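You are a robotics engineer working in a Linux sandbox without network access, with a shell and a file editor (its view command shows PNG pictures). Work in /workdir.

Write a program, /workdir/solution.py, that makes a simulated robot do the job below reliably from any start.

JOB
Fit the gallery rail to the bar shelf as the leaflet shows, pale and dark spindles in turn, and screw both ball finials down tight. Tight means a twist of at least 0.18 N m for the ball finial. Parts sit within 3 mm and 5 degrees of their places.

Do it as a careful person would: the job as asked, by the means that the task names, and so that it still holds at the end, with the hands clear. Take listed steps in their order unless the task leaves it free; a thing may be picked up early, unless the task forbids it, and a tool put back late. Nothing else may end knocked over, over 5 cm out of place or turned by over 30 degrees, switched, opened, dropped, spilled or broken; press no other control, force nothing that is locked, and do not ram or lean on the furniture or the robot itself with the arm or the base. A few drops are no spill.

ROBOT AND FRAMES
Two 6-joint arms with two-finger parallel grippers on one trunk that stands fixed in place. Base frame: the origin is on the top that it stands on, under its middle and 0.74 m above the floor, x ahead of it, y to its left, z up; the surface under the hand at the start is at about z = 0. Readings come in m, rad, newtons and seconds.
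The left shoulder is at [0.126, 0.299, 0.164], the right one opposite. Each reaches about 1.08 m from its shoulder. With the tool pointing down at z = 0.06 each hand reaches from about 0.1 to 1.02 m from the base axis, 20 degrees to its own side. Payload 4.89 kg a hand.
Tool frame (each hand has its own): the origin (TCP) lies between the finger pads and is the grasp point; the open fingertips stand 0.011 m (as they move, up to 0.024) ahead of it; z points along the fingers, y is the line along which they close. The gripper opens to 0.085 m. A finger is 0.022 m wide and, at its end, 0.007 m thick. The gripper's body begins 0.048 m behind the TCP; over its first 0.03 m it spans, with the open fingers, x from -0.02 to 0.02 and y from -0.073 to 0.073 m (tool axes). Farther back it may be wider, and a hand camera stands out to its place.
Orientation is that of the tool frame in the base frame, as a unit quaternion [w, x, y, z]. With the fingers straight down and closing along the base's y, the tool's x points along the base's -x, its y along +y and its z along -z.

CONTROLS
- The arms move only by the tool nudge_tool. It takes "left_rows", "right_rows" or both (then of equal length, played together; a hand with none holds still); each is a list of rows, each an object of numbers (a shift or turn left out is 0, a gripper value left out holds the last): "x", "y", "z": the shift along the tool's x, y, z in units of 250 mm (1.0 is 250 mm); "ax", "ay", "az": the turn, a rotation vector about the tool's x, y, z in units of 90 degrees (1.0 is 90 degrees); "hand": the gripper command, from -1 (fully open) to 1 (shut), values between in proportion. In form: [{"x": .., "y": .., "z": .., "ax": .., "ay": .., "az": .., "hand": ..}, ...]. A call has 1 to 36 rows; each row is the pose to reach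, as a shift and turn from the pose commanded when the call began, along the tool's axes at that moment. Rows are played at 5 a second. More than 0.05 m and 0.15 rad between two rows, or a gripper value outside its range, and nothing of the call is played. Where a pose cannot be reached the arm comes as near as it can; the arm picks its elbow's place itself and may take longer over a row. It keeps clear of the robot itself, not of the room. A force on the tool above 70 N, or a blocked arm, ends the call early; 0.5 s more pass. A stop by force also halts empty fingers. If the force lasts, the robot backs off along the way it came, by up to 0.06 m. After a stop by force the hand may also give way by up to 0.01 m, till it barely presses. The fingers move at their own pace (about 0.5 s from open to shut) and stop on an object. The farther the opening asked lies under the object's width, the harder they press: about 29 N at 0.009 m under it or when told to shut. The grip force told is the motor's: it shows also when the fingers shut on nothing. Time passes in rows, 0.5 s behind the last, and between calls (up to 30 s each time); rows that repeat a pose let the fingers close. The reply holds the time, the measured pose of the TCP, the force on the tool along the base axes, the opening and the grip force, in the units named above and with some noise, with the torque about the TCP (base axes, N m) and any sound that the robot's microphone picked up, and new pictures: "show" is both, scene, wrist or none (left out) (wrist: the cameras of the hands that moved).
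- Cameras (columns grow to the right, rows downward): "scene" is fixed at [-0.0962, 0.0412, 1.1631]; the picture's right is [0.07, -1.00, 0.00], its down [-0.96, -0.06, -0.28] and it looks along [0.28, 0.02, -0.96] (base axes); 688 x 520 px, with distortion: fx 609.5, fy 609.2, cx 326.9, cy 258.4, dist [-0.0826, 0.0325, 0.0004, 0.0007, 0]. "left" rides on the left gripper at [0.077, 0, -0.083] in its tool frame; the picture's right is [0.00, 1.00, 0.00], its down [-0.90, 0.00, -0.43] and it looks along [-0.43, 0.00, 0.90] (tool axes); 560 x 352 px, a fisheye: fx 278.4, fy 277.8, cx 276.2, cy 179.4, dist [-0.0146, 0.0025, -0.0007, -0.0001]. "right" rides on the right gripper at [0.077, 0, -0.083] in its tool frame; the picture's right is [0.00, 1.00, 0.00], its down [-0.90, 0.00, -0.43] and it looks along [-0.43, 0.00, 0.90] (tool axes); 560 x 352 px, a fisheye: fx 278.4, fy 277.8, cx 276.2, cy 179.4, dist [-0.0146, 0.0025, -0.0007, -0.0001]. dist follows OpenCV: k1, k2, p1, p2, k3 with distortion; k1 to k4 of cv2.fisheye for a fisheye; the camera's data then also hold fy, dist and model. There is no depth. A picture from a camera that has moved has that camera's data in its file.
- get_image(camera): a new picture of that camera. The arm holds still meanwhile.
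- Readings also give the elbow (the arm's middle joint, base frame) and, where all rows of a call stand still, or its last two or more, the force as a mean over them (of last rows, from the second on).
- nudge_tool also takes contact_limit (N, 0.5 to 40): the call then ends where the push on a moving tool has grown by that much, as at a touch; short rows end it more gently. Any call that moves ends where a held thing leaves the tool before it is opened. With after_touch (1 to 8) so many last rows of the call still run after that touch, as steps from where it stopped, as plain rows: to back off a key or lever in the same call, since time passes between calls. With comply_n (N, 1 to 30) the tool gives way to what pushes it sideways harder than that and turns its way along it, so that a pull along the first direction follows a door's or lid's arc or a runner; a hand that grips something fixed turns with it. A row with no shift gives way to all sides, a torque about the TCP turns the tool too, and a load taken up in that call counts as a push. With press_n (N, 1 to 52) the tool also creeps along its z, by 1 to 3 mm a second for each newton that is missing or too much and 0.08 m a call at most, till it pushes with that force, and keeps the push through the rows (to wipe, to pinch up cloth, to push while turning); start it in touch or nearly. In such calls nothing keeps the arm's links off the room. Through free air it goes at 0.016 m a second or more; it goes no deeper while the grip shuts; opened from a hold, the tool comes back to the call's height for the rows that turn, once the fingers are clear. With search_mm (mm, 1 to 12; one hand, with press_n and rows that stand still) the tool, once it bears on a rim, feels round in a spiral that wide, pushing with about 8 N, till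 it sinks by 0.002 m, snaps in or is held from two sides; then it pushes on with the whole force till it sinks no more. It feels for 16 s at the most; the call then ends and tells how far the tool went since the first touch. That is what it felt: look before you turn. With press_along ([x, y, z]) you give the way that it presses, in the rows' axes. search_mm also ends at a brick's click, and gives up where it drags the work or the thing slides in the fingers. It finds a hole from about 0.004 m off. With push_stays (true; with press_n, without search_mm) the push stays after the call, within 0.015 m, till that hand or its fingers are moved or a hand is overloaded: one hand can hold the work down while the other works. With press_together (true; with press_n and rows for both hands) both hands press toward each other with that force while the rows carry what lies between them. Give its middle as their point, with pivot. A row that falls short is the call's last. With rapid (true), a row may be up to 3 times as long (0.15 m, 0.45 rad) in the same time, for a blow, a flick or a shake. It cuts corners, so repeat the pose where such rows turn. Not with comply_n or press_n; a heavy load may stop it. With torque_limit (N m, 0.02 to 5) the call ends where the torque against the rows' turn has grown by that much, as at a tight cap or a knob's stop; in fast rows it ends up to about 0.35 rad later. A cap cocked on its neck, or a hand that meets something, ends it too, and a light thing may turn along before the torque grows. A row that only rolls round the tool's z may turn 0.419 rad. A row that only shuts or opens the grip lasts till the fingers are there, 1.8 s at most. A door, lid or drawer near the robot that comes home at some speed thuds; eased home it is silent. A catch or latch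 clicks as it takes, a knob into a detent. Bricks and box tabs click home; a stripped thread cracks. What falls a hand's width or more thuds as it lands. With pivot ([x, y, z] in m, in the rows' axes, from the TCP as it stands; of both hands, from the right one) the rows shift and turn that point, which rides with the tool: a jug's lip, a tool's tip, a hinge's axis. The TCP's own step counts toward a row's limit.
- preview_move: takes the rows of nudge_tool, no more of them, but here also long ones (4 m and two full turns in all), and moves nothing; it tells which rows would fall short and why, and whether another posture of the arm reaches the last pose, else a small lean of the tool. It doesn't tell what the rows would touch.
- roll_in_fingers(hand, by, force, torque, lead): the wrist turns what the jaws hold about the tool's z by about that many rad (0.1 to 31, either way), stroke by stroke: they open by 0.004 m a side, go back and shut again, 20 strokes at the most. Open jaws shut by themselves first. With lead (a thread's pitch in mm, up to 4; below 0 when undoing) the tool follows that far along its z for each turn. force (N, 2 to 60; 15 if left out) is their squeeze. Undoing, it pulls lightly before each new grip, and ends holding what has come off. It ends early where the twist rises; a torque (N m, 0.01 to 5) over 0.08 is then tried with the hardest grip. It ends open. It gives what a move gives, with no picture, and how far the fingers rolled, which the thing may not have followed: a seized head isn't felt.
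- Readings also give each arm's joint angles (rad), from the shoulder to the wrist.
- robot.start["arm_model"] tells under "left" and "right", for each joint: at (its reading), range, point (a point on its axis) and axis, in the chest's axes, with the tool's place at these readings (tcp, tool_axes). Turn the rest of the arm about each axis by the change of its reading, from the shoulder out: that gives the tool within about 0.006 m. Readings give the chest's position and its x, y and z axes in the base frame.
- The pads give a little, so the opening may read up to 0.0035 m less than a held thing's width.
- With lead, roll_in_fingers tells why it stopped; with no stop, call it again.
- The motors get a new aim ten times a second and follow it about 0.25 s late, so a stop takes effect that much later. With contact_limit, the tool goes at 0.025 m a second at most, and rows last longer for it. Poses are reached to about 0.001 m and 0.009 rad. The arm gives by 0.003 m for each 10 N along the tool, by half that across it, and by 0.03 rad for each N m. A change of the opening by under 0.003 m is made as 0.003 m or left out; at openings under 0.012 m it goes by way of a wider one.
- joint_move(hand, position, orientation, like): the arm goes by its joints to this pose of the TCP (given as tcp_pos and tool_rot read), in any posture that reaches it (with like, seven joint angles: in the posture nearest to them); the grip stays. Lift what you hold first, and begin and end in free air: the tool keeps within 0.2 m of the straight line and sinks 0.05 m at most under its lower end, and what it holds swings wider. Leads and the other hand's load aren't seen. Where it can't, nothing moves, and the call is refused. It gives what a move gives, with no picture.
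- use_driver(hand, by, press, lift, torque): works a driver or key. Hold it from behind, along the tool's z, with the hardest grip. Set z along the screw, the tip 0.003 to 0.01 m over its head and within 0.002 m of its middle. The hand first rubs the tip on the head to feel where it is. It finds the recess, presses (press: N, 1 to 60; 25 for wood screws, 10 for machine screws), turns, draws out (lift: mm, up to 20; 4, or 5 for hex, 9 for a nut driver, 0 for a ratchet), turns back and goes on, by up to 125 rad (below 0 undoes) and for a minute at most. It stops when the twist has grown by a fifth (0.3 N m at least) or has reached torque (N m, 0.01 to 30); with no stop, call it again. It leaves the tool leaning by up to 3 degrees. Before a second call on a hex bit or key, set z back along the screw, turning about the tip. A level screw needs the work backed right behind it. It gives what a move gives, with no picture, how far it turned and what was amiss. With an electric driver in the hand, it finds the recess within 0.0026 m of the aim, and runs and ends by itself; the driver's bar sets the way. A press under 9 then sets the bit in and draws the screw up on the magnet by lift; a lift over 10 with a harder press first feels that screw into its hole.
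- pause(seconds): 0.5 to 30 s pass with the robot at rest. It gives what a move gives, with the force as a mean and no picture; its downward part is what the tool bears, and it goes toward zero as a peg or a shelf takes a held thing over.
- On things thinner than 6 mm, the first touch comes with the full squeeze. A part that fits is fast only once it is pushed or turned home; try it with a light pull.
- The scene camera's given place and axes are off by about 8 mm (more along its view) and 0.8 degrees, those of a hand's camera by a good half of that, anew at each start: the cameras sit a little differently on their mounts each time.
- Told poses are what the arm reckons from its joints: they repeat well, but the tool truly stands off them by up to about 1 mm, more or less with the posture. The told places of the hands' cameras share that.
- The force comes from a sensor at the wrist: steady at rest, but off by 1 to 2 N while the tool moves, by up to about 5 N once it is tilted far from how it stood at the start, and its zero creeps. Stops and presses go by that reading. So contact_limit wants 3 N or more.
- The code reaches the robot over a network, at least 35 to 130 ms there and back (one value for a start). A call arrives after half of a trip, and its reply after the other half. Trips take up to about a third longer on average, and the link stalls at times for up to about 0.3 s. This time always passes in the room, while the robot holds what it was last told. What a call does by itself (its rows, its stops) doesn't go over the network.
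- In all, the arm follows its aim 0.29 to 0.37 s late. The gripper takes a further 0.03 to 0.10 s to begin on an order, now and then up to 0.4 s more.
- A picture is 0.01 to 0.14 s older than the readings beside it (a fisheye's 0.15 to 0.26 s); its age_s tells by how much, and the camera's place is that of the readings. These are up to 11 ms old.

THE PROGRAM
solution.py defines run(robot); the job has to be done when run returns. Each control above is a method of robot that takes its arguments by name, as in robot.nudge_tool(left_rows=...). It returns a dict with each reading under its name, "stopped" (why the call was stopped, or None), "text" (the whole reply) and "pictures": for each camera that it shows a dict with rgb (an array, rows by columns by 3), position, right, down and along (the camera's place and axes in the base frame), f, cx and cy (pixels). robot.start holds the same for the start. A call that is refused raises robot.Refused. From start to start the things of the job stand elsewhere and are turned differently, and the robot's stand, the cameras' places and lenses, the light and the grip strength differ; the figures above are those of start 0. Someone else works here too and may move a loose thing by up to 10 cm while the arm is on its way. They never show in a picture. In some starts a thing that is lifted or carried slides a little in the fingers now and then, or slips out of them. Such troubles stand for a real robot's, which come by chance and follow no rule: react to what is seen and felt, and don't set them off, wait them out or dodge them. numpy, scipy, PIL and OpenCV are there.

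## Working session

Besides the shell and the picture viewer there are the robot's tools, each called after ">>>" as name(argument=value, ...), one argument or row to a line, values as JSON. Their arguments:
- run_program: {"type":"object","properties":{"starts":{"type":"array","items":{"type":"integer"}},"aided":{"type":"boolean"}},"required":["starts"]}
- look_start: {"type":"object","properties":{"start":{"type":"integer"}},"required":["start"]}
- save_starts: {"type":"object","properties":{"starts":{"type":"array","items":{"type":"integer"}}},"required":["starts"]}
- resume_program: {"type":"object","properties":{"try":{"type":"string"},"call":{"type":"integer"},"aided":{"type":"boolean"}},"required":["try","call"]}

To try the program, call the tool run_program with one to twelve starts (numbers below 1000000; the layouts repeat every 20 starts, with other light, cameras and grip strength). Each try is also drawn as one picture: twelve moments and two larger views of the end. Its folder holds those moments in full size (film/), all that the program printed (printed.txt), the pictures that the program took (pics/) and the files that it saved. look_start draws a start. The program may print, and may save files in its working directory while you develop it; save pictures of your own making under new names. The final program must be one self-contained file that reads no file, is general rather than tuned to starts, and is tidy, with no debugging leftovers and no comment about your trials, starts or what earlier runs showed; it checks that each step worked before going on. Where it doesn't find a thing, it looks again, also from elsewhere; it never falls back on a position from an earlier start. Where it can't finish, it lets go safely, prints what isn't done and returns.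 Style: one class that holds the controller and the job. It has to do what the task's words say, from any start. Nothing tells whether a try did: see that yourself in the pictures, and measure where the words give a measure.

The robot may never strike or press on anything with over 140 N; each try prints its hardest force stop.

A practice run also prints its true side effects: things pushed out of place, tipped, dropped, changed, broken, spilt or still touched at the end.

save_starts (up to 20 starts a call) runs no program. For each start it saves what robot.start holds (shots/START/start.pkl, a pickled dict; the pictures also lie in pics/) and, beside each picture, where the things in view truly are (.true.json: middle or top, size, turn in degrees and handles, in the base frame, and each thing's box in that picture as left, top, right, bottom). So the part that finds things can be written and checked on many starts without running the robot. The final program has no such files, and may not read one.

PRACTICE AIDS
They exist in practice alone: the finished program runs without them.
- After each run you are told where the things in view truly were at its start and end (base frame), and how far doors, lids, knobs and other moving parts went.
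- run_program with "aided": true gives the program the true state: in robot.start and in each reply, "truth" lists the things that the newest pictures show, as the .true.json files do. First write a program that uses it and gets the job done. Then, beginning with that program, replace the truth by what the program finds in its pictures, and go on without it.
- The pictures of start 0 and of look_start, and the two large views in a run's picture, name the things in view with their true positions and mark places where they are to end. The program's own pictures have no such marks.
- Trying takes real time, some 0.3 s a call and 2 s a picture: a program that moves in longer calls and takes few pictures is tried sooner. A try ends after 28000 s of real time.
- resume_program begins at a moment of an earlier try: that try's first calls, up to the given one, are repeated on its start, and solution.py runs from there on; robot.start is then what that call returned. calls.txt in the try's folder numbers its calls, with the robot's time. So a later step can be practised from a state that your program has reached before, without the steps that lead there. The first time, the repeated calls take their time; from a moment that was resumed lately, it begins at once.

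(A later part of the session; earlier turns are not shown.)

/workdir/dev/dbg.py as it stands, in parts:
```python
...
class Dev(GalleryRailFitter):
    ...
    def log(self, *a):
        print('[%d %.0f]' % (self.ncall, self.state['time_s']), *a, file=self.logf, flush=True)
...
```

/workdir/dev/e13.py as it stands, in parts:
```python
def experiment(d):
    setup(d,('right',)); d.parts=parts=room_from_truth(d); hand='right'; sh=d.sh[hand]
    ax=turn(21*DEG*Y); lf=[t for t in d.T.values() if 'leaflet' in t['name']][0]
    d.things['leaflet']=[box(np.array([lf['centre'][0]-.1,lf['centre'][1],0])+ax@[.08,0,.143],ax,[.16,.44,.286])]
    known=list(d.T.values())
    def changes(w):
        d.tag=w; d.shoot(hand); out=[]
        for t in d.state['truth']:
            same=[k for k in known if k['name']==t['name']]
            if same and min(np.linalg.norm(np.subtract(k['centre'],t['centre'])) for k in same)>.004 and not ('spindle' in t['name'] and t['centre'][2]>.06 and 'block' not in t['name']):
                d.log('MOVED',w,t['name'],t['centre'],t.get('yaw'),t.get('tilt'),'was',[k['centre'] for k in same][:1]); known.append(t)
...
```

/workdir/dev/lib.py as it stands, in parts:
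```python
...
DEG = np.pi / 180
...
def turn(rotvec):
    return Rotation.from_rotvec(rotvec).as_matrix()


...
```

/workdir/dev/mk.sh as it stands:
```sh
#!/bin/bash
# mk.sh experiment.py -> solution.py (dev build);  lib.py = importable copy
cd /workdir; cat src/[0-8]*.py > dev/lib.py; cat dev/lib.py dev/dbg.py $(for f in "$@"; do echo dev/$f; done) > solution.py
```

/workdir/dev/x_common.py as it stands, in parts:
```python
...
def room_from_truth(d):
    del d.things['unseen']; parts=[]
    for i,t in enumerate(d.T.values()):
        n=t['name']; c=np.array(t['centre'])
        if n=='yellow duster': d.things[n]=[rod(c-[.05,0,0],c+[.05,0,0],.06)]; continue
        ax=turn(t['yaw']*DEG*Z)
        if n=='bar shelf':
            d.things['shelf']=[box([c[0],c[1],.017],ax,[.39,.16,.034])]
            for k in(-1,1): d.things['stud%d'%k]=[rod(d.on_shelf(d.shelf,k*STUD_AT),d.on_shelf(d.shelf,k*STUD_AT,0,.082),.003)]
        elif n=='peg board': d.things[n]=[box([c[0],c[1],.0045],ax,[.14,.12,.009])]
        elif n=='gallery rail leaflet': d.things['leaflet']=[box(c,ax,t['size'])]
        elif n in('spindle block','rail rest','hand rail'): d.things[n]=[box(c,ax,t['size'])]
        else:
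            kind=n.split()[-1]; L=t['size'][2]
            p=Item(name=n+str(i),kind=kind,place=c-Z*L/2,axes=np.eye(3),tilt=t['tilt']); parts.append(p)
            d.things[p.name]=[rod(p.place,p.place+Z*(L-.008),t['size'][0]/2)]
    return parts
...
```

>>> run_program(
  starts=[400,401,402,403,405,406,408,410,413,414],
  aided=true,
)

```text
start 400: the program ran to its end; ended at 37 s after 14 calls; force stops 0; side effects: none; picture: runs/018_start400/film.png
truly, at the start (base frame, m): bar shelf middle [0.251, 0.053, 0.06], turned -94.0 degrees; pale spindle middle [0.19, 0.49, 0.053], turned -90.0 degrees; dark spindle middle [0.25, 0.49, 0.053], turned -90.0 degrees; pale spindle middle [0.19, 0.44, 0.053], turned -90.0 degrees; dark spindle middle [0.25, 0.44, 0.053], turned -90.0 degrees; pale spindle middle [0.19, 0.39, 0.053], turned -90.0 degrees; dark spindle middle [0.25, 0.39, 0.053], turned -90.0 degrees; pale spindle middle [0.19, 0.34, 0.053], turned -90.0 degrees; end post middle [0.212, -0.265, 0.039], turned 110.0 degrees; end post middle [0.248, -0.212, 0.039], turned -115.0 degrees; hand rail middle [0.387, 0.366, 0.017], turned -100.0 degrees; ball finial middle [0.18, -0.155, 0.022], turned 64.0 degrees; ball finial middle [0.139, -0.274, 0.017], turned -156.0 degrees; gallery rail leaflet middle [0.507, -0.291, 0.133], turned -87.0 degrees; net curtain middle [0.541, 0.679, 0.67], its own corners [[0.422, 0.69, 0.17], [0.641, 0.685, 0.163], [0.663, 0.681, 1.163], [0.44, 0.678, 1.17]], 1% lying open; rail rest middle [0.348, 0.372, 0.007], turned -82.0 degrees
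truly, at the end (base frame, m): bar shelf middle [0.251, 0.053, 0.06], turned -94.0 degrees; pale spindle middle [0.19, 0.49, 0.053], turned -90.0 degrees; dark spindle middle [0.25, 0.49, 0.053], turned -90.0 degrees; pale spindle middle [0.19, 0.44, 0.053], turned -90.0 degrees; dark spindle middle [0.25, 0.44, 0.053], turned -90.0 degrees; pale spindle middle [0.19, 0.39, 0.053], turned -90.0 degrees; dark spindle middle [0.25, 0.39, 0.053], turned -90.0 degrees; pale spindle middle [0.19, 0.34, 0.053], turned -90.0 degrees; end post middle [0.212, -0.265, 0.039], turned 110.0 degrees; end post middle [0.248, -0.212, 0.039], turned -115.0 degrees; hand rail middle [0.387, 0.366, 0.017], turned -100.0 degrees; ball finial middle [0.18, -0.155, 0.022], turned 64.0 degrees; ball finial middle [0.139, -0.274, 0.017], turned -156.0 degrees; peg board middle [0.221, -0.213, 0.012], turned -92.0 degrees; rail rest middle [0.348, 0.372, 0.007], turned -82.0 degrees; spindle block middle [0.22, 0.415, 0.011], turned -90.0 degrees
EXC

start 401: the program ran to its end; ended at 35 s after 14 calls; force stops 0; side effects: none; picture: runs/018_start401/film.png
truly, at the start (base frame, m): bar shelf middle [0.221, 0.035, 0.06], turned -91.0 degrees; pale spindle middle [0.24, 0.44, 0.053], turned -90.0 degrees; dark spindle middle [0.3, 0.44, 0.053], turned -90.0 degrees; pale spindle middle [0.24, 0.39, 0.053], turned -90.0 degrees; dark spindle middle [0.3, 0.39, 0.053], turned -90.0 degrees; pale spindle middle [0.24, 0.34, 0.053], turned -90.0 degrees; dark spindle middle [0.3, 0.34, 0.053], turned -90.0 degrees; pale spindle middle [0.24, 0.29, 0.053], turned -90.0 degrees; end post middle [0.326, -0.253, 0.039], turned 171.0 degrees; end post middle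 [0.223, -0.191, 0.039], turned -77.0 degrees; hand rail middle [0.426, 0.419, 0.015], turned 81.0 degrees; ball finial middle [0.276, -0.198, 0.022], turned -133.0 degrees; ball finial middle [0.266, -0.366, 0.013], turned -108.0 degrees; net curtain middle [0.591, 0.629, 0.67], its own corners [[0.472, 0.64, 0.17], [0.691, 0.635, 0.163], [0.713, 0.631, 1.163], [0.49, 0.628, 1.17]], 1% lying open; gallery rail leaflet middle [0.566, -0.35, 0.133], turned -89.0 degrees; rail rest middle [0.394, 0.368, 0.007], turned -88.0 degrees
truly, at the end (base frame, m): bar shelf middle [0.221, 0.035, 0.06], turned -91.0 degrees; pale spindle middle [0.24, 0.44, 0.053], turned -90.0 degrees; dark spindle middle [0.3, 0.44, 0.053], turned -90.0 degrees; pale spindle middle [0.24, 0.39, 0.053], turned -90.0 degrees; dark spindle middle [0.3, 0.39, 0.053], turned -90.0 degrees; pale spindle middle [0.24, 0.34, 0.053], turned -90.0 degrees; dark spindle middle [0.3, 0.34, 0.053], turned -90.0 degrees; pale spindle middle [0.24, 0.29, 0.053], turned -90.0 degrees; end post middle [0.326, -0.253, 0.039], turned 171.0 degrees; end post middle [0.223, -0.191, 0.039], turned -77.0 degrees; hand rail middle [0.426, 0.419, 0.015], turned 81.0 degrees; ball finial middle [0.276, -0.198, 0.022], turned -133.0 degrees; peg board middle [0.27, -0.26, 0.012], turned -90.0 degrees; spindle block middle [0.27, 0.365, 0.011], turned -90.0 degrees; rail rest middle [0.394, 0.368, 0.007], turned -88.0 degrees
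EXC

start 402: the program ran to its end; ended at 35 s after 14 calls; force stops 0; side effects: none; picture: runs/018_start402/film.png
truly, at the start (base frame, m): bar shelf middle [0.182, 0.046, 0.06], turned -93.0 degrees; pale spindle middle [0.209, 0.453, 0.053], turned -93.0 degrees; dark spindle middle [0.269, 0.449, 0.053], turned -93.0 degrees; pale spindle middle [0.206, 0.403, 0.053], turned -93.0 degrees; dark spindle middle [0.266, 0.399, 0.053], turned -93.0 degrees; pale spindle middle [0.203, 0.353, 0.053], turned -93.0 degrees; dark spindle middle [0.263, 0.349, 0.053], turned -93.0 degrees; pale spindle middle [0.2, 0.303, 0.053], turned -93.0 degrees; end post middle [0.317, -0.32, 0.011], turned -98.0 degrees; hand rail middle [0.354, 0.383, 0.021], turned -90.0 degrees; ball finial middle [0.147, -0.173, 0.013], turned 118.0 degrees; ball finial middle [0.243, -0.174, 0.017], turned 107.0 degrees; gallery rail leaflet middle [0.508, -0.335, 0.133], turned -94.0 degrees; rail rest middle [0.354, 0.383, 0.007], turned -90.0 degrees; spindle block middle [0.235, 0.376, 0.011], turned -93.0 degrees; net curtain middle [0.541, 0.629, 0.67], its own corners [[0.422, 0.64, 0.17], [0.641, 0.635, 0.163], [0.663, 0.631, 1.163], [0.44, 0.628, 1.17]], 1% lying open
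truly, at the end (base frame, m): bar shelf middle [0.182, 0.046, 0.06], turned -93.0 degrees; pale spindle middle [0.209, 0.453, 0.053], turned -93.0 degrees; dark spindle middle [0.269, 0.449, 0.053], turned -93.0 degrees; pale spindle middle [0.206, 0.403, 0.053], turned -93.0 degrees; dark spindle middle [0.266, 0.399, 0.053], turned -93.0 degrees; pale spindle middle [0.203, 0.353, 0.053], turned -93.0 degrees; dark spindle middle [0.263, 0.349, 0.053], turned -93.0 degrees; pale spindle middle [0.2, 0.303, 0.053], turned -93.0 degrees; end post middle [0.317, -0.32, 0.011], turned -98.0 degrees; hand rail middle [0.354, 0.383, 0.021], turned -90.0 degrees; ball finial middle [0.147, -0.173, 0.013], turned 118.0 degrees; ball finial middle [0.243, -0.174, 0.017], turned 107.0 degrees; peg board middle [0.22, -0.26, 0.012], turned -90.0 degrees; spindle block middle [0.235, 0.376, 0.011], turned -93.0 degrees; rail rest middle [0.354, 0.383, 0.007], turned -90.0 degrees
EXC

start 403: the program ran to its end; ended at 36 s after 14 calls; force stops 0; side effects: none; picture: runs/018_start403/film.png
truly, at the start (base frame, m): bar shelf middle [0.211, 0.082, 0.06], turned -94.0 degrees; pale spindle middle [0.19, 0.49, 0.053], turned -90.0 degrees; dark spindle middle [0.25, 0.49, 0.053], turned -90.0 degrees; pale spindle middle [0.19, 0.44, 0.053], turned -90.0 degrees; dark spindle middle [0.25, 0.44, 0.053], turned -90.0 degrees; pale spindle middle [0.19, 0.39, 0.053], turned -90.0 degrees; dark spindle middle [0.25, 0.39, 0.053], turned -90.0 degrees; pale spindle middle [0.19, 0.34, 0.053], turned -90.0 degrees; end post middle [0.23, -0.258, 0.039], turned 47.0 degrees; end post middle [0.228, -0.126, 0.036], turned 63.0 degrees; hand rail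 middle [0.371, 0.391, 0.021], turned -96.0 degrees; ball finial middle [0.17, -0.266, 0.022], turned -159.0 degrees; ball finial middle [0.279, -0.319, 0.013], turned -88.0 degrees; spindle block middle [0.22, 0.415, 0.011], turned -90.0 degrees; rail rest middle [0.371, 0.391, 0.007], turned -96.0 degrees; gallery rail leaflet middle [0.509, -0.282, 0.133], turned -91.0 degrees
truly, at the end (base frame, m): bar shelf middle [0.211, 0.082, 0.06], turned -94.0 degrees; pale spindle middle [0.19, 0.49, 0.053], turned -90.0 degrees; dark spindle middle [0.25, 0.49, 0.053], turned -90.0 degrees; pale spindle middle [0.19, 0.44, 0.053], turned -90.0 degrees; dark spindle middle [0.25, 0.44, 0.053], turned -90.0 degrees; pale spindle middle [0.19, 0.39, 0.053], turned -90.0 degrees; dark spindle middle [0.25, 0.39, 0.053], turned -90.0 degrees; pale spindle middle [0.19, 0.34, 0.053], turned -90.0 degrees; end post middle [0.23, -0.258, 0.039], turned 47.0 degrees; end post middle [0.228, -0.126, 0.036], turned 63.0 degrees; hand rail middle [0.371, 0.391, 0.021], turned -96.0 degrees; ball finial middle [0.17, -0.266, 0.022], turned -159.0 degrees; ball finial middle [0.279, -0.319, 0.013], turned -88.0 degrees; peg board middle [0.22, -0.21, 0.012], turned -90.0 degrees; spindle block middle [0.22, 0.415, 0.011], turned -90.0 degrees; rail rest middle [0.371, 0.391, 0.007], turned -96.0 degrees
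EXC

start 405: the program ran to its end; ended at 36 s after 14 calls; force stops 0; side effects: none; picture: runs/018_start405/film.png
truly, at the start (base frame, m): bar shelf middle [0.188, 0.096, 0.06], turned -92.0 degrees; pale spindle middle [0.208, 0.503, 0.053], turned -95.0 degrees; dark spindle middle [0.268, 0.498, 0.053], turned -95.0 degrees; pale spindle middle [0.204, 0.453, 0.053], turned -95.0 degrees; dark spindle middle [0.263, 0.448, 0.053], turned -95.0 degrees; pale spindle middle [0.199, 0.403, 0.053], turned -95.0 degrees; dark spindle middle [0.259, 0.398, 0.053], turned -95.0 degrees; pale spindle middle [0.195, 0.353, 0.053], turned -95.0 degrees; end post middle [0.307, -0.118, 0.011], turned -24.0 degrees; end post middle [0.245, -0.322, 0.013], turned -169.0 degrees; hand rail middle [0.371, 0.475, 0.021], turned 79.0 degrees; ball finial middle [0.166, -0.168, 0.022], turned -67.0 degrees; ball finial middle [0.152, -0.288, 0.015], turned -114.0 degrees; gallery rail leaflet middle [0.508, -0.274, 0.133], turned -93.0 degrees; rail rest middle [0.348, 0.388, 0.007], turned -91.0 degrees; spindle block middle [0.231, 0.425, 0.011], turned -95.0 degrees
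truly, at the end (base frame, m): bar shelf middle [0.188, 0.096, 0.06], turned -92.0 degrees; pale spindle middle [0.208, 0.503, 0.053], turned -95.0 degrees; dark spindle middle [0.268, 0.498, 0.053], turned -95.0 degrees; pale spindle middle [0.204, 0.453, 0.053], turned -95.0 degrees; dark spindle middle [0.263, 0.448, 0.053], turned -95.0 degrees; pale spindle middle [0.199, 0.403, 0.053], turned -95.0 degrees; dark spindle middle [0.259, 0.398, 0.053], turned -95.0 degrees; pale spindle middle [0.195, 0.353, 0.053], turned -95.0 degrees; end post middle [0.307, -0.118, 0.011], turned -24.0 degrees; end post middle [0.245, -0.322, 0.013], turned -169.0 degrees; hand rail middle [0.371, 0.475, 0.021], turned 79.0 degrees; ball finial middle [0.166, -0.168, 0.022], turned -67.0 degrees; ball finial middle [0.152, -0.288, 0.015], turned -114.0 degrees; peg board middle [0.219, -0.207, 0.012], turned -92.0 degrees; spindle block middle [0.231, 0.425, 0.011], turned -95.0 degrees; rail rest middle [0.348, 0.388, 0.007], turned -91.0 degrees
EXC

start 406: the program ran to its end; ended at 36 s after 14 calls; force stops 0; side effects: none; picture: runs/018_start406/film.png
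truly, at the start (base frame, m): bar shelf middle [0.206, -0.01, 0.06], turned -84.0 degrees; pale spindle middle [0.2, 0.393, 0.053], turned -87.0 degrees; dark spindle middle [0.26, 0.396, 0.053], turned -87.0 degrees; pale spindle middle [0.203, 0.343, 0.053], turned -87.0 degrees; dark spindle middle [0.262, 0.346, 0.053], turned -87.0 degrees; pale spindle middle [0.205, 0.293, 0.053], turned -87.0 degrees; dark spindle middle [0.265, 0.296, 0.053], turned -87.0 degrees; pale spindle middle [0.208, 0.243, 0.053], turned -87.0 degrees; end post middle [0.25, -0.298, 0.039], turned -78.0 degrees; end post middle [0.227, -0.425, 0.012], turned 175.0 degrees; hand rail middle [0.371, 0.364, 0.021], turned 90.0 degrees; ball finial middle [0.164, -0.26, 0.022], turned 28.0 degrees; ball finial middle [0.217, -0.242, 0.022], turned 125.0 degrees; gallery rail leaflet middle [0.511, -0.275, 0.133], turned -87.0 degrees; rail rest middle [0.363, 0.298, 0.007], turned -86.0 degrees; spindle block middle [0.234, 0.32, 0.011], turned -87.0 degrees
truly, at the end (base frame, m): bar shelf middle [0.206, -0.01, 0.06], turned -84.0 degrees; pale spindle middle [0.2, 0.393, 0.053], turned -87.0 degrees; dark spindle middle [0.26, 0.396, 0.053], turned -87.0 degrees; pale spindle middle [0.203, 0.343, 0.053], turned -87.0 degrees; dark spindle middle [0.262, 0.346, 0.053], turned -87.0 degrees; pale spindle middle [0.205, 0.293, 0.053], turned -87.0 degrees; dark spindle middle [0.265, 0.296, 0.053], turned -87.0 degrees; pale spindle middle [0.208, 0.243, 0.053], turned -87.0 degrees; end post middle [0.25, -0.298, 0.039], turned -78.0 degrees; end post middle [0.227, -0.425, 0.012], turned 175.0 degrees; hand rail middle [0.371, 0.364, 0.021], turned 90.0 degrees; ball finial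 middle [0.164, -0.26, 0.022], turned 28.0 degrees; ball finial middle [0.217, -0.242, 0.022], turned 125.0 degrees; peg board middle [0.224, -0.303, 0.012], turned -84.0 degrees; spindle block middle [0.234, 0.32, 0.011], turned -87.0 degrees; rail rest middle [0.363, 0.298, 0.007], turned -86.0 degrees
EXC

start 408: the program ran to its end; ended at 36 s after 14 calls; force stops 0; side effects: none; picture: runs/018_start408/film.png
truly, at the start (base frame, m): bar shelf middle [0.215, 0.044, 0.06], turned -103.0 degrees; pale spindle middle [0.24, 0.34, 0.053], turned -90.0 degrees; dark spindle middle [0.3, 0.34, 0.053], turned -90.0 degrees; pale spindle middle [0.24, 0.29, 0.053], turned -90.0 degrees; end post middle [0.232, -0.381, 0.011], turned 1.0 degrees; end post middle [0.32, -0.311, 0.039], turned 83.0 degrees; hand rail middle [0.389, 0.405, 0.021], turned -89.0 degrees; ball finial middle [0.24, -0.225, 0.026], turned -90.0 degrees; ball finial middle [0.367, -0.18, 0.013], turned 78.0 degrees; gallery rail leaflet middle [0.566, -0.291, 0.133], turned -93.0 degrees; peg board middle [0.27, -0.26, 0.012], turned -90.0 degrees; rail rest middle [0.389, 0.405, 0.007], turned -89.0 degrees; yellow duster middle [0.356, -0.46, 0.023], its own corners [[0.349, -0.522, 0.001], [0.44, -0.537, 0.001], [0.356, -0.411, 0.044], [0.266, -0.39, 0.001]], 23% lying open
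truly, at the end (base frame, m): bar shelf middle [0.215, 0.044, 0.06], turned -103.0 degrees; pale spindle middle [0.24, 0.44, 0.053], turned -90.0 degrees; dark spindle middle [0.3, 0.44, 0.053], turned -90.0 degrees; pale spindle middle [0.24, 0.39, 0.053], turned -90.0 degrees; dark spindle middle [0.3, 0.39, 0.053], turned -90.0 degrees; pale spindle middle [0.24, 0.34, 0.053], turned -90.0 degrees; dark spindle middle [0.3, 0.34, 0.053], turned -90.0 degrees; pale spindle middle [0.24, 0.29, 0.053], turned -90.0 degrees; end post middle [0.232, -0.381, 0.011], turned 1.0 degrees; end post middle [0.32, -0.311, 0.039], turned 83.0 degrees; hand rail middle [0.389, 0.405, 0.021], turned -89.0 degrees; ball finial middle [0.24, -0.225, 0.026], turned -90.0 degrees; peg board middle [0.27, -0.26, 0.012], turned -90.0 degrees; spindle block middle [0.27, 0.365, 0.011], turned -90.0 degrees; rail rest middle [0.389, 0.405, 0.007], turned -89.0 degrees
EXC

start 410: the program ran to its end; ended at 39 s after 14 calls; force stops 0; side effects: none; picture: runs/018_start410/film.png
truly, at the start (base frame, m): bar shelf middle [0.18, 0.083, 0.06], turned -94.0 degrees; pale spindle middle [0.208, 0.492, 0.053], turned -91.0 degrees; dark spindle middle [0.268, 0.491, 0.053], turned -91.0 degrees; pale spindle middle [0.207, 0.442, 0.053], turned -91.0 degrees; dark spindle middle [0.267, 0.441, 0.053], turned -91.0 degrees; pale spindle middle [0.206, 0.392, 0.053], turned -91.0 degrees; dark spindle middle [0.266, 0.391, 0.053], turned -91.0 degrees; pale spindle middle [0.205, 0.342, 0.053], turned -91.0 degrees; end post middle [0.248, -0.196, 0.039], turned 0.0 degrees; end post middle [0.269, -0.277, 0.039], turned 56.0 degrees; hand rail middle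 [0.36, 0.338, 0.021], turned -100.0 degrees; ball finial middle [0.3, -0.198, 0.013], turned -14.0 degrees; gallery rail leaflet middle [0.522, -0.286, 0.133], turned -91.0 degrees; rail rest middle [0.36, 0.338, 0.007], turned -100.0 degrees; yellow duster middle [0.306, -0.41, 0.023], its own corners [[0.299, -0.472, 0.001], [0.39, -0.487, 0.001], [0.306, -0.361, 0.044], [0.216, -0.341, 0.001]], 22% lying open
truly, at the end (base frame, m): bar shelf middle [0.18, 0.083, 0.06], turned -94.0 degrees; pale spindle middle [0.208, 0.492, 0.053], turned -91.0 degrees; dark spindle middle [0.268, 0.491, 0.053], turned -91.0 degrees; pale spindle middle [0.207, 0.442, 0.053], turned -91.0 degrees; dark spindle middle [0.267, 0.441, 0.053], turned -91.0 degrees; pale spindle middle [0.206, 0.392, 0.053], turned -91.0 degrees; dark spindle middle [0.266, 0.391, 0.053], turned -91.0 degrees; pale spindle middle [0.205, 0.342, 0.053], turned -91.0 degrees; end post middle [0.248, -0.196, 0.039], turned 0.0 degrees; end post middle [0.269, -0.277, 0.039], turned 56.0 degrees; hand rail middle [0.36, 0.338, 0.021], turned -100.0 degrees; ball finial middle [0.168, -0.267, 0.022], turned -71.0 degrees; ball finial middle [0.3, -0.198, 0.013], turned -14.0 degrees; peg board middle [0.22, -0.21, 0.012], turned -90.0 degrees; rail rest middle [0.36, 0.338, 0.007], turned -100.0 degrees; spindle block middle [0.237, 0.416, 0.011], turned -91.0 degrees
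EXC

start 413: the program ran to its end; ended at 36 s after 14 calls; force stops 0; side effects: none; picture: runs/018_start413/film.png
truly, at the start (base frame, m): bar shelf middle [0.227, 0.041, 0.06], turned -92.0 degrees; pale spindle middle [0.24, 0.44, 0.053], turned -90.0 degrees; dark spindle middle [0.3, 0.44, 0.053], turned -90.0 degrees; pale spindle middle [0.24, 0.39, 0.053], turned -90.0 degrees; dark spindle middle [0.3, 0.39, 0.053], turned -90.0 degrees; pale spindle middle [0.24, 0.34, 0.053], turned -90.0 degrees; dark spindle middle [0.3, 0.34, 0.053], turned -90.0 degrees; pale spindle middle [0.24, 0.29, 0.053], turned -90.0 degrees; end post middle [0.307, -0.191, 0.039], turned 45.0 degrees; end post middle [0.313, -0.234, 0.039], turned 96.0 degrees; hand rail middle [0.427, 0.374, 0.021], turned -106.0 degrees; ball finial middle [0.253, -0.233, 0.022], turned 104.0 degrees; ball finial middle [0.279, -0.346, 0.013], turned -100.0 degrees; gallery rail leaflet middle [0.564, -0.256, 0.133], turned -92.0 degrees; rail rest middle [0.427, 0.374, 0.007], turned -106.0 degrees; peg board middle [0.269, -0.255, 0.012], turned -90.0 degrees
truly, at the end (base frame, m): bar shelf middle [0.227, 0.041, 0.06], turned -92.0 degrees; pale spindle middle [0.24, 0.44, 0.053], turned -90.0 degrees; dark spindle middle [0.3, 0.44, 0.053], turned -90.0 degrees; pale spindle middle [0.24, 0.39, 0.053], turned -90.0 degrees; dark spindle middle [0.3, 0.39, 0.053], turned -90.0 degrees; pale spindle middle [0.24, 0.34, 0.053], turned -90.0 degrees; dark spindle middle [0.3, 0.34, 0.053], turned -90.0 degrees; pale spindle middle [0.24, 0.29, 0.053], turned -90.0 degrees; end post middle [0.307, -0.191, 0.039], turned 45.0 degrees; end post middle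 [0.313, -0.234, 0.039], turned 96.0 degrees; hand rail middle [0.427, 0.374, 0.021], turned -106.0 degrees; ball finial middle [0.253, -0.233, 0.022], turned 104.0 degrees; ball finial middle [0.279, -0.346, 0.013], turned -100.0 degrees; peg board middle [0.269, -0.255, 0.012], turned -90.0 degrees; spindle block middle [0.27, 0.365, 0.011], turned -90.0 degrees; rail rest middle [0.427, 0.374, 0.007], turned -106.0 degrees
EXC

start 414: the program ran to its end; ended at 37 s after 14 calls; force stops 0; side effects: none; picture: runs/018_start414/film.png
truly, at the start (base frame, m): bar shelf middle [0.197, 0.098, 0.06], turned -96.0 degrees; pale spindle middle [0.193, 0.499, 0.053], turned -88.0 degrees; dark spindle middle [0.253, 0.501, 0.053], turned -88.0 degrees; pale spindle middle [0.195, 0.449, 0.053], turned -88.0 degrees; dark spindle middle [0.255, 0.451, 0.053], turned -88.0 degrees; pale spindle middle [0.197, 0.399, 0.053], turned -88.0 degrees; dark spindle middle [0.257, 0.401, 0.053], turned -88.0 degrees; pale spindle middle [0.199, 0.349, 0.053], turned -88.0 degrees; end post middle [0.148, -0.158, 0.03], turned -64.0 degrees; end post middle [0.118, -0.247, 0.011], turned 84.0 degrees; hand rail middle [0.366, 0.362, 0.021], turned -98.0 degrees; ball finial middle [0.19, -0.175, 0.026], turned -90.0 degrees; ball finial middle [0.312, -0.171, 0.013], turned 94.0 degrees; spindle block middle [0.226, 0.425, 0.011], turned -88.0 degrees; rail rest middle [0.366, 0.362, 0.007], turned -98.0 degrees; gallery rail leaflet middle [0.509, -0.296, 0.133], turned -88.0 degrees
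truly, at the end (base frame, m): bar shelf middle [0.197, 0.098, 0.06], turned -96.0 degrees; pale spindle middle [0.193, 0.499, 0.053], turned -88.0 degrees; dark spindle middle [0.253, 0.501, 0.053], turned -88.0 degrees; pale spindle middle [0.195, 0.449, 0.053], turned -88.0 degrees; dark spindle middle [0.255, 0.451, 0.053], turned -88.0 degrees; pale spindle middle [0.197, 0.399, 0.053], turned -88.0 degrees; dark spindle middle [0.257, 0.401, 0.053], turned -88.0 degrees; pale spindle middle [0.199, 0.349, 0.053], turned -88.0 degrees; end post middle [0.148, -0.158, 0.03], turned -64.0 degrees; end post middle [0.118, -0.247, 0.011], turned 84.0 degrees; hand rail middle [0.366, 0.362, 0.021], turned -98.0 degrees; ball finial middle [0.19, -0.175, 0.026], turned -90.0 degrees; ball finial middle [0.312, -0.171, 0.013], turned 94.0 degrees; peg board middle [0.22, -0.21, 0.012], turned -90.0 degrees; rail rest middle [0.366, 0.362, 0.007], turned -98.0 degrees; spindle block middle [0.226, 0.425, 0.011], turned -88.0 degrees
EXC
```

```bash
cd /workdir; for r in runs/018_*; do echo == $r; grep -e MOVED -e SLID -e UNF -e EMPTY -e NOTE -e Error -e 'leaves' -e 'left the' $r/log.txt | cut -c1-220; grep '\] left \[' $r/log.txt | sed 's/.*left \[//; s/\]//' | awk '{printf "%.0f ", $3}'; echo; done
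```

```text
== runs/018_start400
IndexError: list index out of range

== runs/018_start401
IndexError: list index out of range

== runs/018_start402
IndexError: list index out of range

== runs/018_start403
IndexError: list index out of range

== runs/018_start405
IndexError: list index out of range

== runs/018_start406
IndexError: list index out of range

== runs/018_start408
IndexError: list index out of range

== runs/018_start410
IndexError: list index out of range

== runs/018_start413
IndexError: list index out of range

== runs/018_start414
IndexError: list index out of range
```

```bash
cd /workdir; python - <<'E'
s=open('dev/e13.py').read()
s=s.replace("lf=[t for t in d.T.values() if 'leaflet' in t['name']][0]","lf=([t for t in d.start0['truth'] if 'leaflet' in t['name']]+[dict(centre=[.5,-.27])])[0]")
open('dev/e13.py','w').write(s)
s=open('dev/x_common.py').read()
s=s.replace("        ax=turn(t['yaw']*DEG*Z)\n","        if 'yaw' not in t: continue\n        ax=turn(t['yaw']*DEG*Z)\n")
open('dev/x_common.py','w').write(s)
E
dev/mk.sh x_common.py e13.py
```

```text
(no output)
```

>>> run_program(
  starts=[400],
  aided=true,
)

```text
start 400: the program ran to its end; ended at 182 s after 87 calls; force stops 0; side effects: none; picture: runs/019_start400/film.png
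truly, at the start (base frame, m): bar shelf middle [0.251, 0.053, 0.06], turned -94.0 degrees; pale spindle middle [0.19, 0.49, 0.053], turned -90.0 degrees; dark spindle middle [0.25, 0.49, 0.053], turned -90.0 degrees; pale spindle middle [0.19, 0.44, 0.053], turned -90.0 degrees; dark spindle middle [0.25, 0.44, 0.053], turned -90.0 degrees; pale spindle middle [0.19, 0.39, 0.053], turned -90.0 degrees; dark spindle middle [0.25, 0.39, 0.053], turned -90.0 degrees; pale spindle middle [0.19, 0.34, 0.053], turned -90.0 degrees; end post middle [0.212, -0.265, 0.039], turned 110.0 degrees; end post middle [0.248, -0.212, 0.039], turned -115.0 degrees; hand rail middle [0.387, 0.366, 0.017], turned -100.0 degrees; ball finial middle [0.18, -0.155, 0.022], turned 64.0 degrees; ball finial middle [0.139, -0.274, 0.017], turned -156.0 degrees; gallery rail leaflet middle [0.507, -0.291, 0.133], turned -87.0 degrees; net curtain middle [0.541, 0.679, 0.67], its own corners [[0.422, 0.69, 0.17], [0.641, 0.685, 0.163], [0.663, 0.681, 1.163], [0.44, 0.678, 1.17]], 1% lying open; rail rest middle [0.348, 0.372, 0.007], turned -82.0 degrees
truly, at the end (base frame, m): bar shelf middle [0.251, 0.053, 0.06], turned -94.0 degrees; pale spindle middle [0.188, -0.069, 0.066], turned 0.0 degrees; dark spindle middle [0.19, -0.027, 0.066], turned 45.0 degrees; pale spindle middle [0.193, 0.015, 0.066], turned -15.0 degrees; dark spindle middle [0.196, 0.057, 0.066], turned 45.0 degrees; pale spindle middle [0.199, 0.099, 0.066], turned -15.0 degrees; dark spindle middle [0.202, 0.14, 0.066], turned -90.0 degrees; pale spindle middle [0.205, 0.182, 0.066], turned -134.0 degrees; end post middle [0.212, -0.265, 0.039], turned 110.0 degrees; end post middle [0.248, -0.212, 0.039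], turned -115.0 degrees; hand rail middle [0.387, 0.366, 0.017], turned -100.0 degrees; ball finial middle [0.18, -0.155, 0.022], turned 64.0 degrees; ball finial middle [0.139, -0.274, 0.017], turned -156.0 degrees; peg board middle [0.221, -0.213, 0.012], turned -92.0 degrees; gallery rail leaflet middle [0.507, -0.291, 0.133], turned -87.0 degrees; yellow duster middle [0.306, -0.41, 0.023], its own corners [[0.299, -0.472, 0.001], [0.39, -0.487, 0.001], [0.306, -0.361, 0.044], [0.216, -0.341, 0.001]], 22% lying open
```

```bash
cd /workdir; cat > dev/sum13.sh <<'E'
for r in runs/$1_*; do echo == $r; grep -e MOVED -e SLID -e UNF -e EMPTY -e NOTE -e Error -e 'leaves' -e 'left the' $r/log.txt | cut -c1-220; grep '\] left \[' $r/log.txt | sed 's/.*left \[//; s/\]//' | awk '{printf "%.0f ", $3}'; echo; done
E
sh dev/sum13.sh 019
```

```text
== runs/019_start400
1 10 1 1 0 1 1 10 1 
```

>>> run_program(
  starts=[401,402,403,405,406,408,410,413],
  aided=true,
)

```text
start 401: the program ran to its end; ended at 148 s after 80 calls; force stops 0; side effects: none; picture: runs/020_start401/film.png
truly, at the start (base frame, m): bar shelf middle [0.221, 0.035, 0.06], turned -91.0 degrees; pale spindle middle [0.24, 0.44, 0.053], turned -90.0 degrees; dark spindle middle [0.3, 0.44, 0.053], turned -90.0 degrees; pale spindle middle [0.24, 0.39, 0.053], turned -90.0 degrees; dark spindle middle [0.3, 0.39, 0.053], turned -90.0 degrees; pale spindle middle [0.24, 0.34, 0.053], turned -90.0 degrees; dark spindle middle [0.3, 0.34, 0.053], turned -90.0 degrees; pale spindle middle [0.24, 0.29, 0.053], turned -90.0 degrees; end post middle [0.326, -0.253, 0.039], turned 171.0 degrees; end post middle [0.223, -0.191, 0.039], turned -77.0 degrees; hand rail middle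 [0.426, 0.419, 0.015], turned 81.0 degrees; ball finial middle [0.276, -0.198, 0.022], turned -133.0 degrees; ball finial middle [0.266, -0.366, 0.013], turned -108.0 degrees; net curtain middle [0.591, 0.629, 0.67], its own corners [[0.472, 0.64, 0.17], [0.691, 0.635, 0.163], [0.713, 0.631, 1.163], [0.49, 0.628, 1.17]], 1% lying open; gallery rail leaflet middle [0.566, -0.35, 0.133], turned -89.0 degrees; rail rest middle [0.394, 0.368, 0.007], turned -88.0 degrees
truly, at the end (base frame, m): bar shelf middle [0.222, 0.035, 0.06], turned -91.0 degrees; pale spindle middle [0.165, -0.09, 0.066], turned 30.0 degrees; dark spindle middle [0.166, -0.048, 0.066], turned 32.0 degrees; pale spindle middle [0.167, -0.006, 0.066], turned -150.0 degrees; dark spindle middle [0.29, 0.379, 0.053], turned -88.0 degrees; pale spindle middle [0.168, 0.078, 0.066], turned -150.0 degrees; dark spindle middle [0.169, 0.12, 0.066], turned -75.0 degrees; pale spindle middle [0.17, 0.162, 0.066], turned -88.0 degrees; end post middle [0.326, -0.253, 0.039], turned 171.0 degrees; end post middle [0.223, -0.191, 0.039], turned -77.0 degrees; hand rail middle [0.426, 0.419, 0.015], turned 81.0 degrees; ball finial middle [0.276, -0.198, 0.022], turned -133.0 degrees; ball finial middle [0.266, -0.366, 0.013], turned -108.0 degrees; peg board middle [0.27, -0.26, 0.012], turned -90.0 degrees; spindle block middle [0.271, 0.364, 0.011], turned -91.0 degrees

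start 402: the program ran to its end; ended at 189 s after 86 calls; force stops 0; side effects: none; picture: runs/020_start402/film.png
truly, at the start (base frame, m): bar shelf middle [0.182, 0.046, 0.06], turned -93.0 degrees; pale spindle middle [0.209, 0.453, 0.053], turned -93.0 degrees; dark spindle middle [0.269, 0.449, 0.053], turned -93.0 degrees; pale spindle middle [0.206, 0.403, 0.053], turned -93.0 degrees; dark spindle middle [0.266, 0.399, 0.053], turned -93.0 degrees; pale spindle middle [0.203, 0.353, 0.053], turned -93.0 degrees; dark spindle middle [0.263, 0.349, 0.053], turned -93.0 degrees; pale spindle middle [0.2, 0.303, 0.053], turned -93.0 degrees; end post middle [0.317, -0.32, 0.011], turned -98.0 degrees; hand rail middle [0.354, 0.383, 0.021], turned -90.0 degrees; ball finial middle [0.147, -0.173, 0.013], turned 118.0 degrees; ball finial middle [0.243, -0.174, 0.017], turned 107.0 degrees; gallery rail leaflet middle [0.508, -0.335, 0.133], turned -94.0 degrees; rail rest middle [0.354, 0.383, 0.007], turned -90.0 degrees; spindle block middle [0.235, 0.376, 0.011], turned -93.0 degrees; net curtain middle [0.541, 0.629, 0.67], its own corners [[0.422, 0.64, 0.17], [0.641, 0.635, 0.163], [0.663, 0.631, 1.163], [0.44, 0.628, 1.17]], 1% lying open
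truly, at the end (base frame, m): bar shelf middle [0.182, 0.046, 0.06], turned -93.0 degrees; pale spindle middle [0.122, -0.077, 0.066], turned -37.0 degrees; dark spindle middle [0.06, -0.068, 0.021], turned -109.0 degrees; pale spindle middle [0.043, 0.059, 0.009], turned 39.0 degrees; dark spindle middle [0.127, 0.049, 0.066], turned -63.0 degrees; pale spindle middle [0.129, 0.091, 0.066], turned 176.0 degrees; dark spindle middle [0.131, 0.133, 0.066], turned -78.0 degrees; pale spindle middle [0.133, 0.174, 0.066], turned -93.0 degrees; end post middle [0.317, -0.32, 0.011], turned -98.0 degrees; end post middle [0.147, -0.319, 0.03], turned -116.0 degrees; hand rail middle [0.354, 0.383, 0.021], turned -90.0 degrees; ball finial middle [0.147, -0.173, 0.013], turned 118.0 degrees; ball finial middle [0.243, -0.174, 0.017], turned 107.0 degrees; peg board middle [0.22, -0.26, 0.012], turned -90.0 degrees; spindle block middle [0.235, 0.376, 0.011], turned -93.0 degrees

start 403: the program ran to its end; ended at 201 s after 87 calls; force stops 0; side effects: none; picture: runs/020_start403/film.png
truly, at the start (base frame, m): bar shelf middle [0.211, 0.082, 0.06], turned -94.0 degrees; pale spindle middle [0.19, 0.49, 0.053], turned -90.0 degrees; dark spindle middle [0.25, 0.49, 0.053], turned -90.0 degrees; pale spindle middle [0.19, 0.44, 0.053], turned -90.0 degrees; dark spindle middle [0.25, 0.44, 0.053], turned -90.0 degrees; pale spindle middle [0.19, 0.39, 0.053], turned -90.0 degrees; dark spindle middle [0.25, 0.39, 0.053], turned -90.0 degrees; pale spindle middle [0.19, 0.34, 0.053], turned -90.0 degrees; end post middle [0.23, -0.258, 0.039], turned 47.0 degrees; end post middle [0.228, -0.126, 0.036], turned 63.0 degrees; hand rail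 middle [0.371, 0.391, 0.021], turned -96.0 degrees; ball finial middle [0.17, -0.266, 0.022], turned -159.0 degrees; ball finial middle [0.279, -0.319, 0.013], turned -88.0 degrees; spindle block middle [0.22, 0.415, 0.011], turned -90.0 degrees; rail rest middle [0.371, 0.391, 0.007], turned -96.0 degrees; gallery rail leaflet middle [0.509, -0.282, 0.133], turned -91.0 degrees
truly, at the end (base frame, m): bar shelf middle [0.211, 0.085, 0.06], turned -94.0 degrees; pale spindle middle [0.147, -0.037, 0.066], turned 15.0 degrees; dark spindle middle [0.151, 0.005, 0.066], turned 53.0 degrees; pale spindle middle [0.153, 0.047, 0.066], turned -14.0 degrees; dark spindle middle [0.156, 0.089, 0.066], turned 47.0 degrees; pale spindle middle [0.158, 0.131, 0.066], turned 166.0 degrees; dark spindle middle [0.162, 0.172, 0.066], turned -83.0 degrees; pale spindle middle [0.164, 0.214, 0.066], turned -134.0 degrees; end post middle [0.23, -0.258, 0.039], turned 47.0 degrees; end post middle [0.228, -0.124, 0.035], turned 64.0 degrees; hand rail middle [0.371, 0.391, 0.021], turned -96.0 degrees; ball finial middle [0.171, -0.268, 0.022], turned -117.0 degrees; ball finial middle [0.279, -0.319, 0.013], turned -88.0 degrees; peg board middle [0.22, -0.21, 0.012], turned -90.0 degrees; spindle block middle [0.22, 0.415, 0.011], turned -90.0 degrees

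start 405: the program ran to its end; ended at 173 s after 85 calls; force stops 0; side effects: none; picture: runs/020_start405/film.png
truly, at the start (base frame, m): bar shelf middle [0.188, 0.096, 0.06], turned -92.0 degrees; pale spindle middle [0.208, 0.503, 0.053], turned -95.0 degrees; dark spindle middle [0.268, 0.498, 0.053], turned -95.0 degrees; pale spindle middle [0.204, 0.453, 0.053], turned -95.0 degrees; dark spindle middle [0.263, 0.448, 0.053], turned -95.0 degrees; pale spindle middle [0.199, 0.403, 0.053], turned -95.0 degrees; dark spindle middle [0.259, 0.398, 0.053], turned -95.0 degrees; pale spindle middle [0.195, 0.353, 0.053], turned -95.0 degrees; end post middle [0.307, -0.118, 0.011], turned -24.0 degrees; end post middle [0.245, -0.322, 0.013], turned -169.0 degrees; hand rail middle [0.371, 0.475, 0.021], turned 79.0 degrees; ball finial middle [0.166, -0.168, 0.022], turned -67.0 degrees; ball finial middle [0.152, -0.288, 0.015], turned -114.0 degrees; gallery rail leaflet middle [0.508, -0.274, 0.133], turned -93.0 degrees; rail rest middle [0.348, 0.388, 0.007], turned -91.0 degrees; spindle block middle [0.231, 0.425, 0.011], turned -95.0 degrees
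truly, at the end (base frame, m): bar shelf middle [0.188, 0.096, 0.06], turned -92.0 degrees; pale spindle middle [0.129, -0.028, 0.066], turned 10.0 degrees; dark spindle middle [0.13, 0.014, 0.066], turned 40.0 degrees; pale spindle middle [0.132, 0.056, 0.066], turned 10.0 degrees; dark spindle middle [0.133, 0.098, 0.066], turned 40.0 degrees; pale spindle middle [0.135, 0.14, 0.066], turned -5.0 degrees; dark spindle middle [0.136, 0.182, 0.066], turned -65.0 degrees; pale spindle middle [0.138, 0.224, 0.066], turned -140.0 degrees; end post middle [0.307, -0.118, 0.011], turned -24.0 degrees; end post middle [0.245, -0.322, 0.013], turned -169.0 degrees; hand rail middle [0.371, 0.475, 0.021], turned 79.0 degrees; ball finial middle [0.166, -0.168, 0.022], turned -67.0 degrees; ball finial middle [0.152, -0.288, 0.015], turned -114.0 degrees; peg board middle [0.219, -0.207, 0.012], turned -92.0 degrees; spindle block middle [0.231, 0.425, 0.011], turned -95.0 degrees

start 406: the program ran to its end; ended at 116 s after 51 calls; force stops 0; side effects: gr spindle0 is still touched; picture: runs/020_start406/film.png
truly, at the start (base frame, m): bar shelf middle [0.206, -0.01, 0.06], turned -84.0 degrees; pale spindle middle [0.2, 0.393, 0.053], turned -87.0 degrees; dark spindle middle [0.26, 0.396, 0.053], turned -87.0 degrees; pale spindle middle [0.203, 0.343, 0.053], turned -87.0 degrees; dark spindle middle [0.262, 0.346, 0.053], turned -87.0 degrees; pale spindle middle [0.205, 0.293, 0.053], turned -87.0 degrees; dark spindle middle [0.265, 0.296, 0.053], turned -87.0 degrees; pale spindle middle [0.208, 0.243, 0.053], turned -87.0 degrees; end post middle [0.25, -0.298, 0.039], turned -78.0 degrees; end post middle [0.227, -0.425, 0.012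], turned 175.0 degrees; hand rail middle [0.371, 0.364, 0.021], turned 90.0 degrees; ball finial middle [0.164, -0.26, 0.022], turned 28.0 degrees; ball finial middle [0.217, -0.242, 0.022], turned 125.0 degrees; gallery rail leaflet middle [0.511, -0.275, 0.133], turned -87.0 degrees; rail rest middle [0.363, 0.298, 0.007], turned -86.0 degrees; spindle block middle [0.234, 0.32, 0.011], turned -87.0 degrees
truly, at the end (base frame, m): bar shelf middle [0.207, -0.012, 0.06], turned -84.0 degrees; pale spindle middle [0.2, 0.393, 0.092], turned -87.0 degrees; dark spindle middle [0.26, 0.396, 0.053], turned -87.0 degrees; pale spindle middle [0.198, -0.091, 0.043], turned -125.0 degrees; dark spindle middle [0.262, 0.346, 0.053], turned -87.0 degrees; pale spindle middle [0.148, 0.025, 0.066], turned -117.0 degrees; dark spindle middle [0.265, 0.296, 0.053], turned -87.0 degrees; pale spindle middle [0.14, 0.108, 0.066], turned -71.0 degrees; end post middle [0.25, -0.298, 0.039], turned -78.0 degrees; end post middle [0.227, -0.425, 0.012], turned 175.0 degrees; hand rail middle [0.371, 0.364, 0.021], turned 90.0 degrees; ball finial middle [0.164, -0.26, 0.022], turned 28.0 degrees; ball finial middle [0.217, -0.242, 0.022], turned 125.0 degrees; spindle block middle [0.234, 0.32, 0.011], turned -87.0 degrees; rail rest middle [0.363, 0.298, 0.007], turned -86.0 degrees
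EXC

start 408: the program ran to its end; ended at 190 s after 86 calls; force stops 0; side effects: none; picture: runs/020_start408/film.png
truly, at the start (base frame, m): bar shelf middle [0.215, 0.044, 0.06], turned -103.0 degrees; pale spindle middle [0.24, 0.34, 0.053], turned -90.0 degrees; dark spindle middle [0.3, 0.34, 0.053], turned -90.0 degrees; pale spindle middle [0.24, 0.29, 0.053], turned -90.0 degrees; end post middle [0.232, -0.381, 0.011], turned 1.0 degrees; end post middle [0.32, -0.311, 0.039], turned 83.0 degrees; hand rail middle [0.389, 0.405, 0.021], turned -89.0 degrees; ball finial middle [0.24, -0.225, 0.026], turned -90.0 degrees; ball finial middle [0.367, -0.18, 0.013], turned 78.0 degrees; gallery rail leaflet middle [0.566, -0.291, 0.133], turned -93.0 degrees; peg board middle [0.27, -0.26, 0.012], turned -90.0 degrees; rail rest middle [0.389, 0.405, 0.007], turned -89.0 degrees; yellow duster middle [0.356, -0.46, 0.023], its own corners [[0.349, -0.522, 0.001], [0.44, -0.537, 0.001], [0.356, -0.411, 0.044], [0.266, -0.39, 0.001]], 23% lying open
truly, at the end (base frame, m): bar shelf middle [0.215, 0.044, 0.06], turned -103.0 degrees; pale spindle middle [0.133, -0.066, 0.066], turned 31.0 degrees; dark spindle middle [0.143, -0.025, 0.066], turned 95.0 degrees; pale spindle middle [0.152, 0.015, 0.066], turned -150.0 degrees; dark spindle middle [0.161, 0.056, 0.066], turned -105.0 degrees; pale spindle middle [0.171, 0.097, 0.066], turned -147.0 degrees; dark spindle middle [0.181, 0.138, 0.066], turned -104.0 degrees; pale spindle middle [0.19, 0.179, 0.066], turned -62.0 degrees; end post middle [0.232, -0.381, 0.011], turned 1.0 degrees; end post middle [0.32, -0.311, 0.039], turned 83.0 degrees; hand rail middle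 [0.389, 0.405, 0.021], turned -89.0 degrees; ball finial middle [0.24, -0.225, 0.026], turned -90.0 degrees; ball finial middle [0.367, -0.18, 0.013], turned 78.0 degrees; peg board middle [0.27, -0.26, 0.012], turned -90.0 degrees; spindle block middle [0.27, 0.365, 0.011], turned -90.0 degrees

start 410: the program ran to its end; ended at 202 s after 91 calls; force stops 0; side effects: none; picture: runs/020_start410/film.png
truly, at the start (base frame, m): bar shelf middle [0.18, 0.083, 0.06], turned -94.0 degrees; pale spindle middle [0.208, 0.492, 0.053], turned -91.0 degrees; dark spindle middle [0.268, 0.491, 0.053], turned -91.0 degrees; pale spindle middle [0.207, 0.442, 0.053], turned -91.0 degrees; dark spindle middle [0.267, 0.441, 0.053], turned -91.0 degrees; pale spindle middle [0.206, 0.392, 0.053], turned -91.0 degrees; dark spindle middle [0.266, 0.391, 0.053], turned -91.0 degrees; pale spindle middle [0.205, 0.342, 0.053], turned -91.0 degrees; end post middle [0.248, -0.196, 0.039], turned 0.0 degrees; end post middle [0.269, -0.277, 0.039], turned 56.0 degrees; hand rail middle [0.36, 0.338, 0.021], turned -100.0 degrees; ball finial middle [0.3, -0.198, 0.013], turned -14.0 degrees; gallery rail leaflet middle [0.522, -0.286, 0.133], turned -91.0 degrees; rail rest middle [0.36, 0.338, 0.007], turned -100.0 degrees; yellow duster middle [0.306, -0.41, 0.023], its own corners [[0.299, -0.472, 0.001], [0.39, -0.487, 0.001], [0.306, -0.361, 0.044], [0.216, -0.341, 0.001]], 22% lying open
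truly, at the end (base frame, m): bar shelf middle [0.181, 0.083, 0.06], turned -95.0 degrees; pale spindle middle [0.116, -0.039, 0.066], turned -31.0 degrees; dark spindle middle [0.119, 0.003, 0.066], turned 29.0 degrees; pale spindle middle [0.122, 0.045, 0.066], turned -16.0 degrees; dark spindle middle [0.125, 0.087, 0.066], turned 44.0 degrees; end post middle [0.248, -0.196, 0.039], turned 0.0 degrees; end post middle [0.269, -0.277, 0.039], turned 56.0 degrees; hand rail middle [0.36, 0.338, 0.021], turned -100.0 degrees; ball finial middle [0.168, -0.267, 0.022], turned -71.0 degrees; ball finial middle [0.3, -0.198, 0.013], turned -14.0 degrees; peg board middle [0.22, -0.21, 0.012], turned -90.0 degrees; rail rest middle [0.36, 0.338, 0.007], turned -100.0 degrees; spindle block middle [0.237, 0.416, 0.011], turned -91.0 degrees

start 413: the program ran to its end; ended at 194 s after 91 calls; force stops 0; side effects: none; picture: runs/020_start413/film.png
truly, at the start (base frame, m): bar shelf middle [0.227, 0.041, 0.06], turned -92.0 degrees; pale spindle middle [0.24, 0.44, 0.053], turned -90.0 degrees; dark spindle middle [0.3, 0.44, 0.053], turned -90.0 degrees; pale spindle middle [0.24, 0.39, 0.053], turned -90.0 degrees; dark spindle middle [0.3, 0.39, 0.053], turned -90.0 degrees; pale spindle middle [0.24, 0.34, 0.053], turned -90.0 degrees; dark spindle middle [0.3, 0.34, 0.053], turned -90.0 degrees; pale spindle middle [0.24, 0.29, 0.053], turned -90.0 degrees; end post middle [0.307, -0.191, 0.039], turned 45.0 degrees; end post middle [0.313, -0.234, 0.039], turned 96.0 degrees; hand rail middle [0.427, 0.374, 0.021], turned -106.0 degrees; ball finial middle [0.253, -0.233, 0.022], turned 104.0 degrees; ball finial middle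 [0.279, -0.346, 0.013], turned -100.0 degrees; gallery rail leaflet middle [0.564, -0.256, 0.133], turned -92.0 degrees; rail rest middle [0.427, 0.374, 0.007], turned -106.0 degrees; peg board middle [0.269, -0.255, 0.012], turned -90.0 degrees
truly, at the end (base frame, m): bar shelf middle [0.228, 0.04, 0.06], turned -92.0 degrees; pale spindle middle [0.169, -0.084, 0.066], turned 30.0 degrees; dark spindle middle [0.171, -0.041, 0.066], turned 45.0 degrees; pale spindle middle [0.172, 0.001, 0.066], turned -149.0 degrees; dark spindle middle [0.173, 0.043, 0.066], turned -74.0 degrees; pale spindle middle [0.174, 0.084, 0.066], turned -149.0 degrees; dark spindle middle [0.176, 0.126, 0.066], turned -74.0 degrees; pale spindle middle [0.083, 0.184, 0.009], turned 69.0 degrees; end post middle [0.307, -0.191, 0.039], turned 45.0 degrees; end post middle [0.313, -0.234, 0.039], turned 96.0 degrees; hand rail middle [0.427, 0.374, 0.021], turned -106.0 degrees; ball finial middle [0.253, -0.233, 0.022], turned 104.0 degrees; ball finial middle [0.279, -0.346, 0.013], turned -100.0 degrees; peg board middle [0.269, -0.255, 0.012], turned -90.0 degrees; spindle block middle [0.27, 0.365, 0.011], turned -90.0 degrees; gallery rail leaflet middle [0.564, -0.256, 0.133], turned -92.0 degrees
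```

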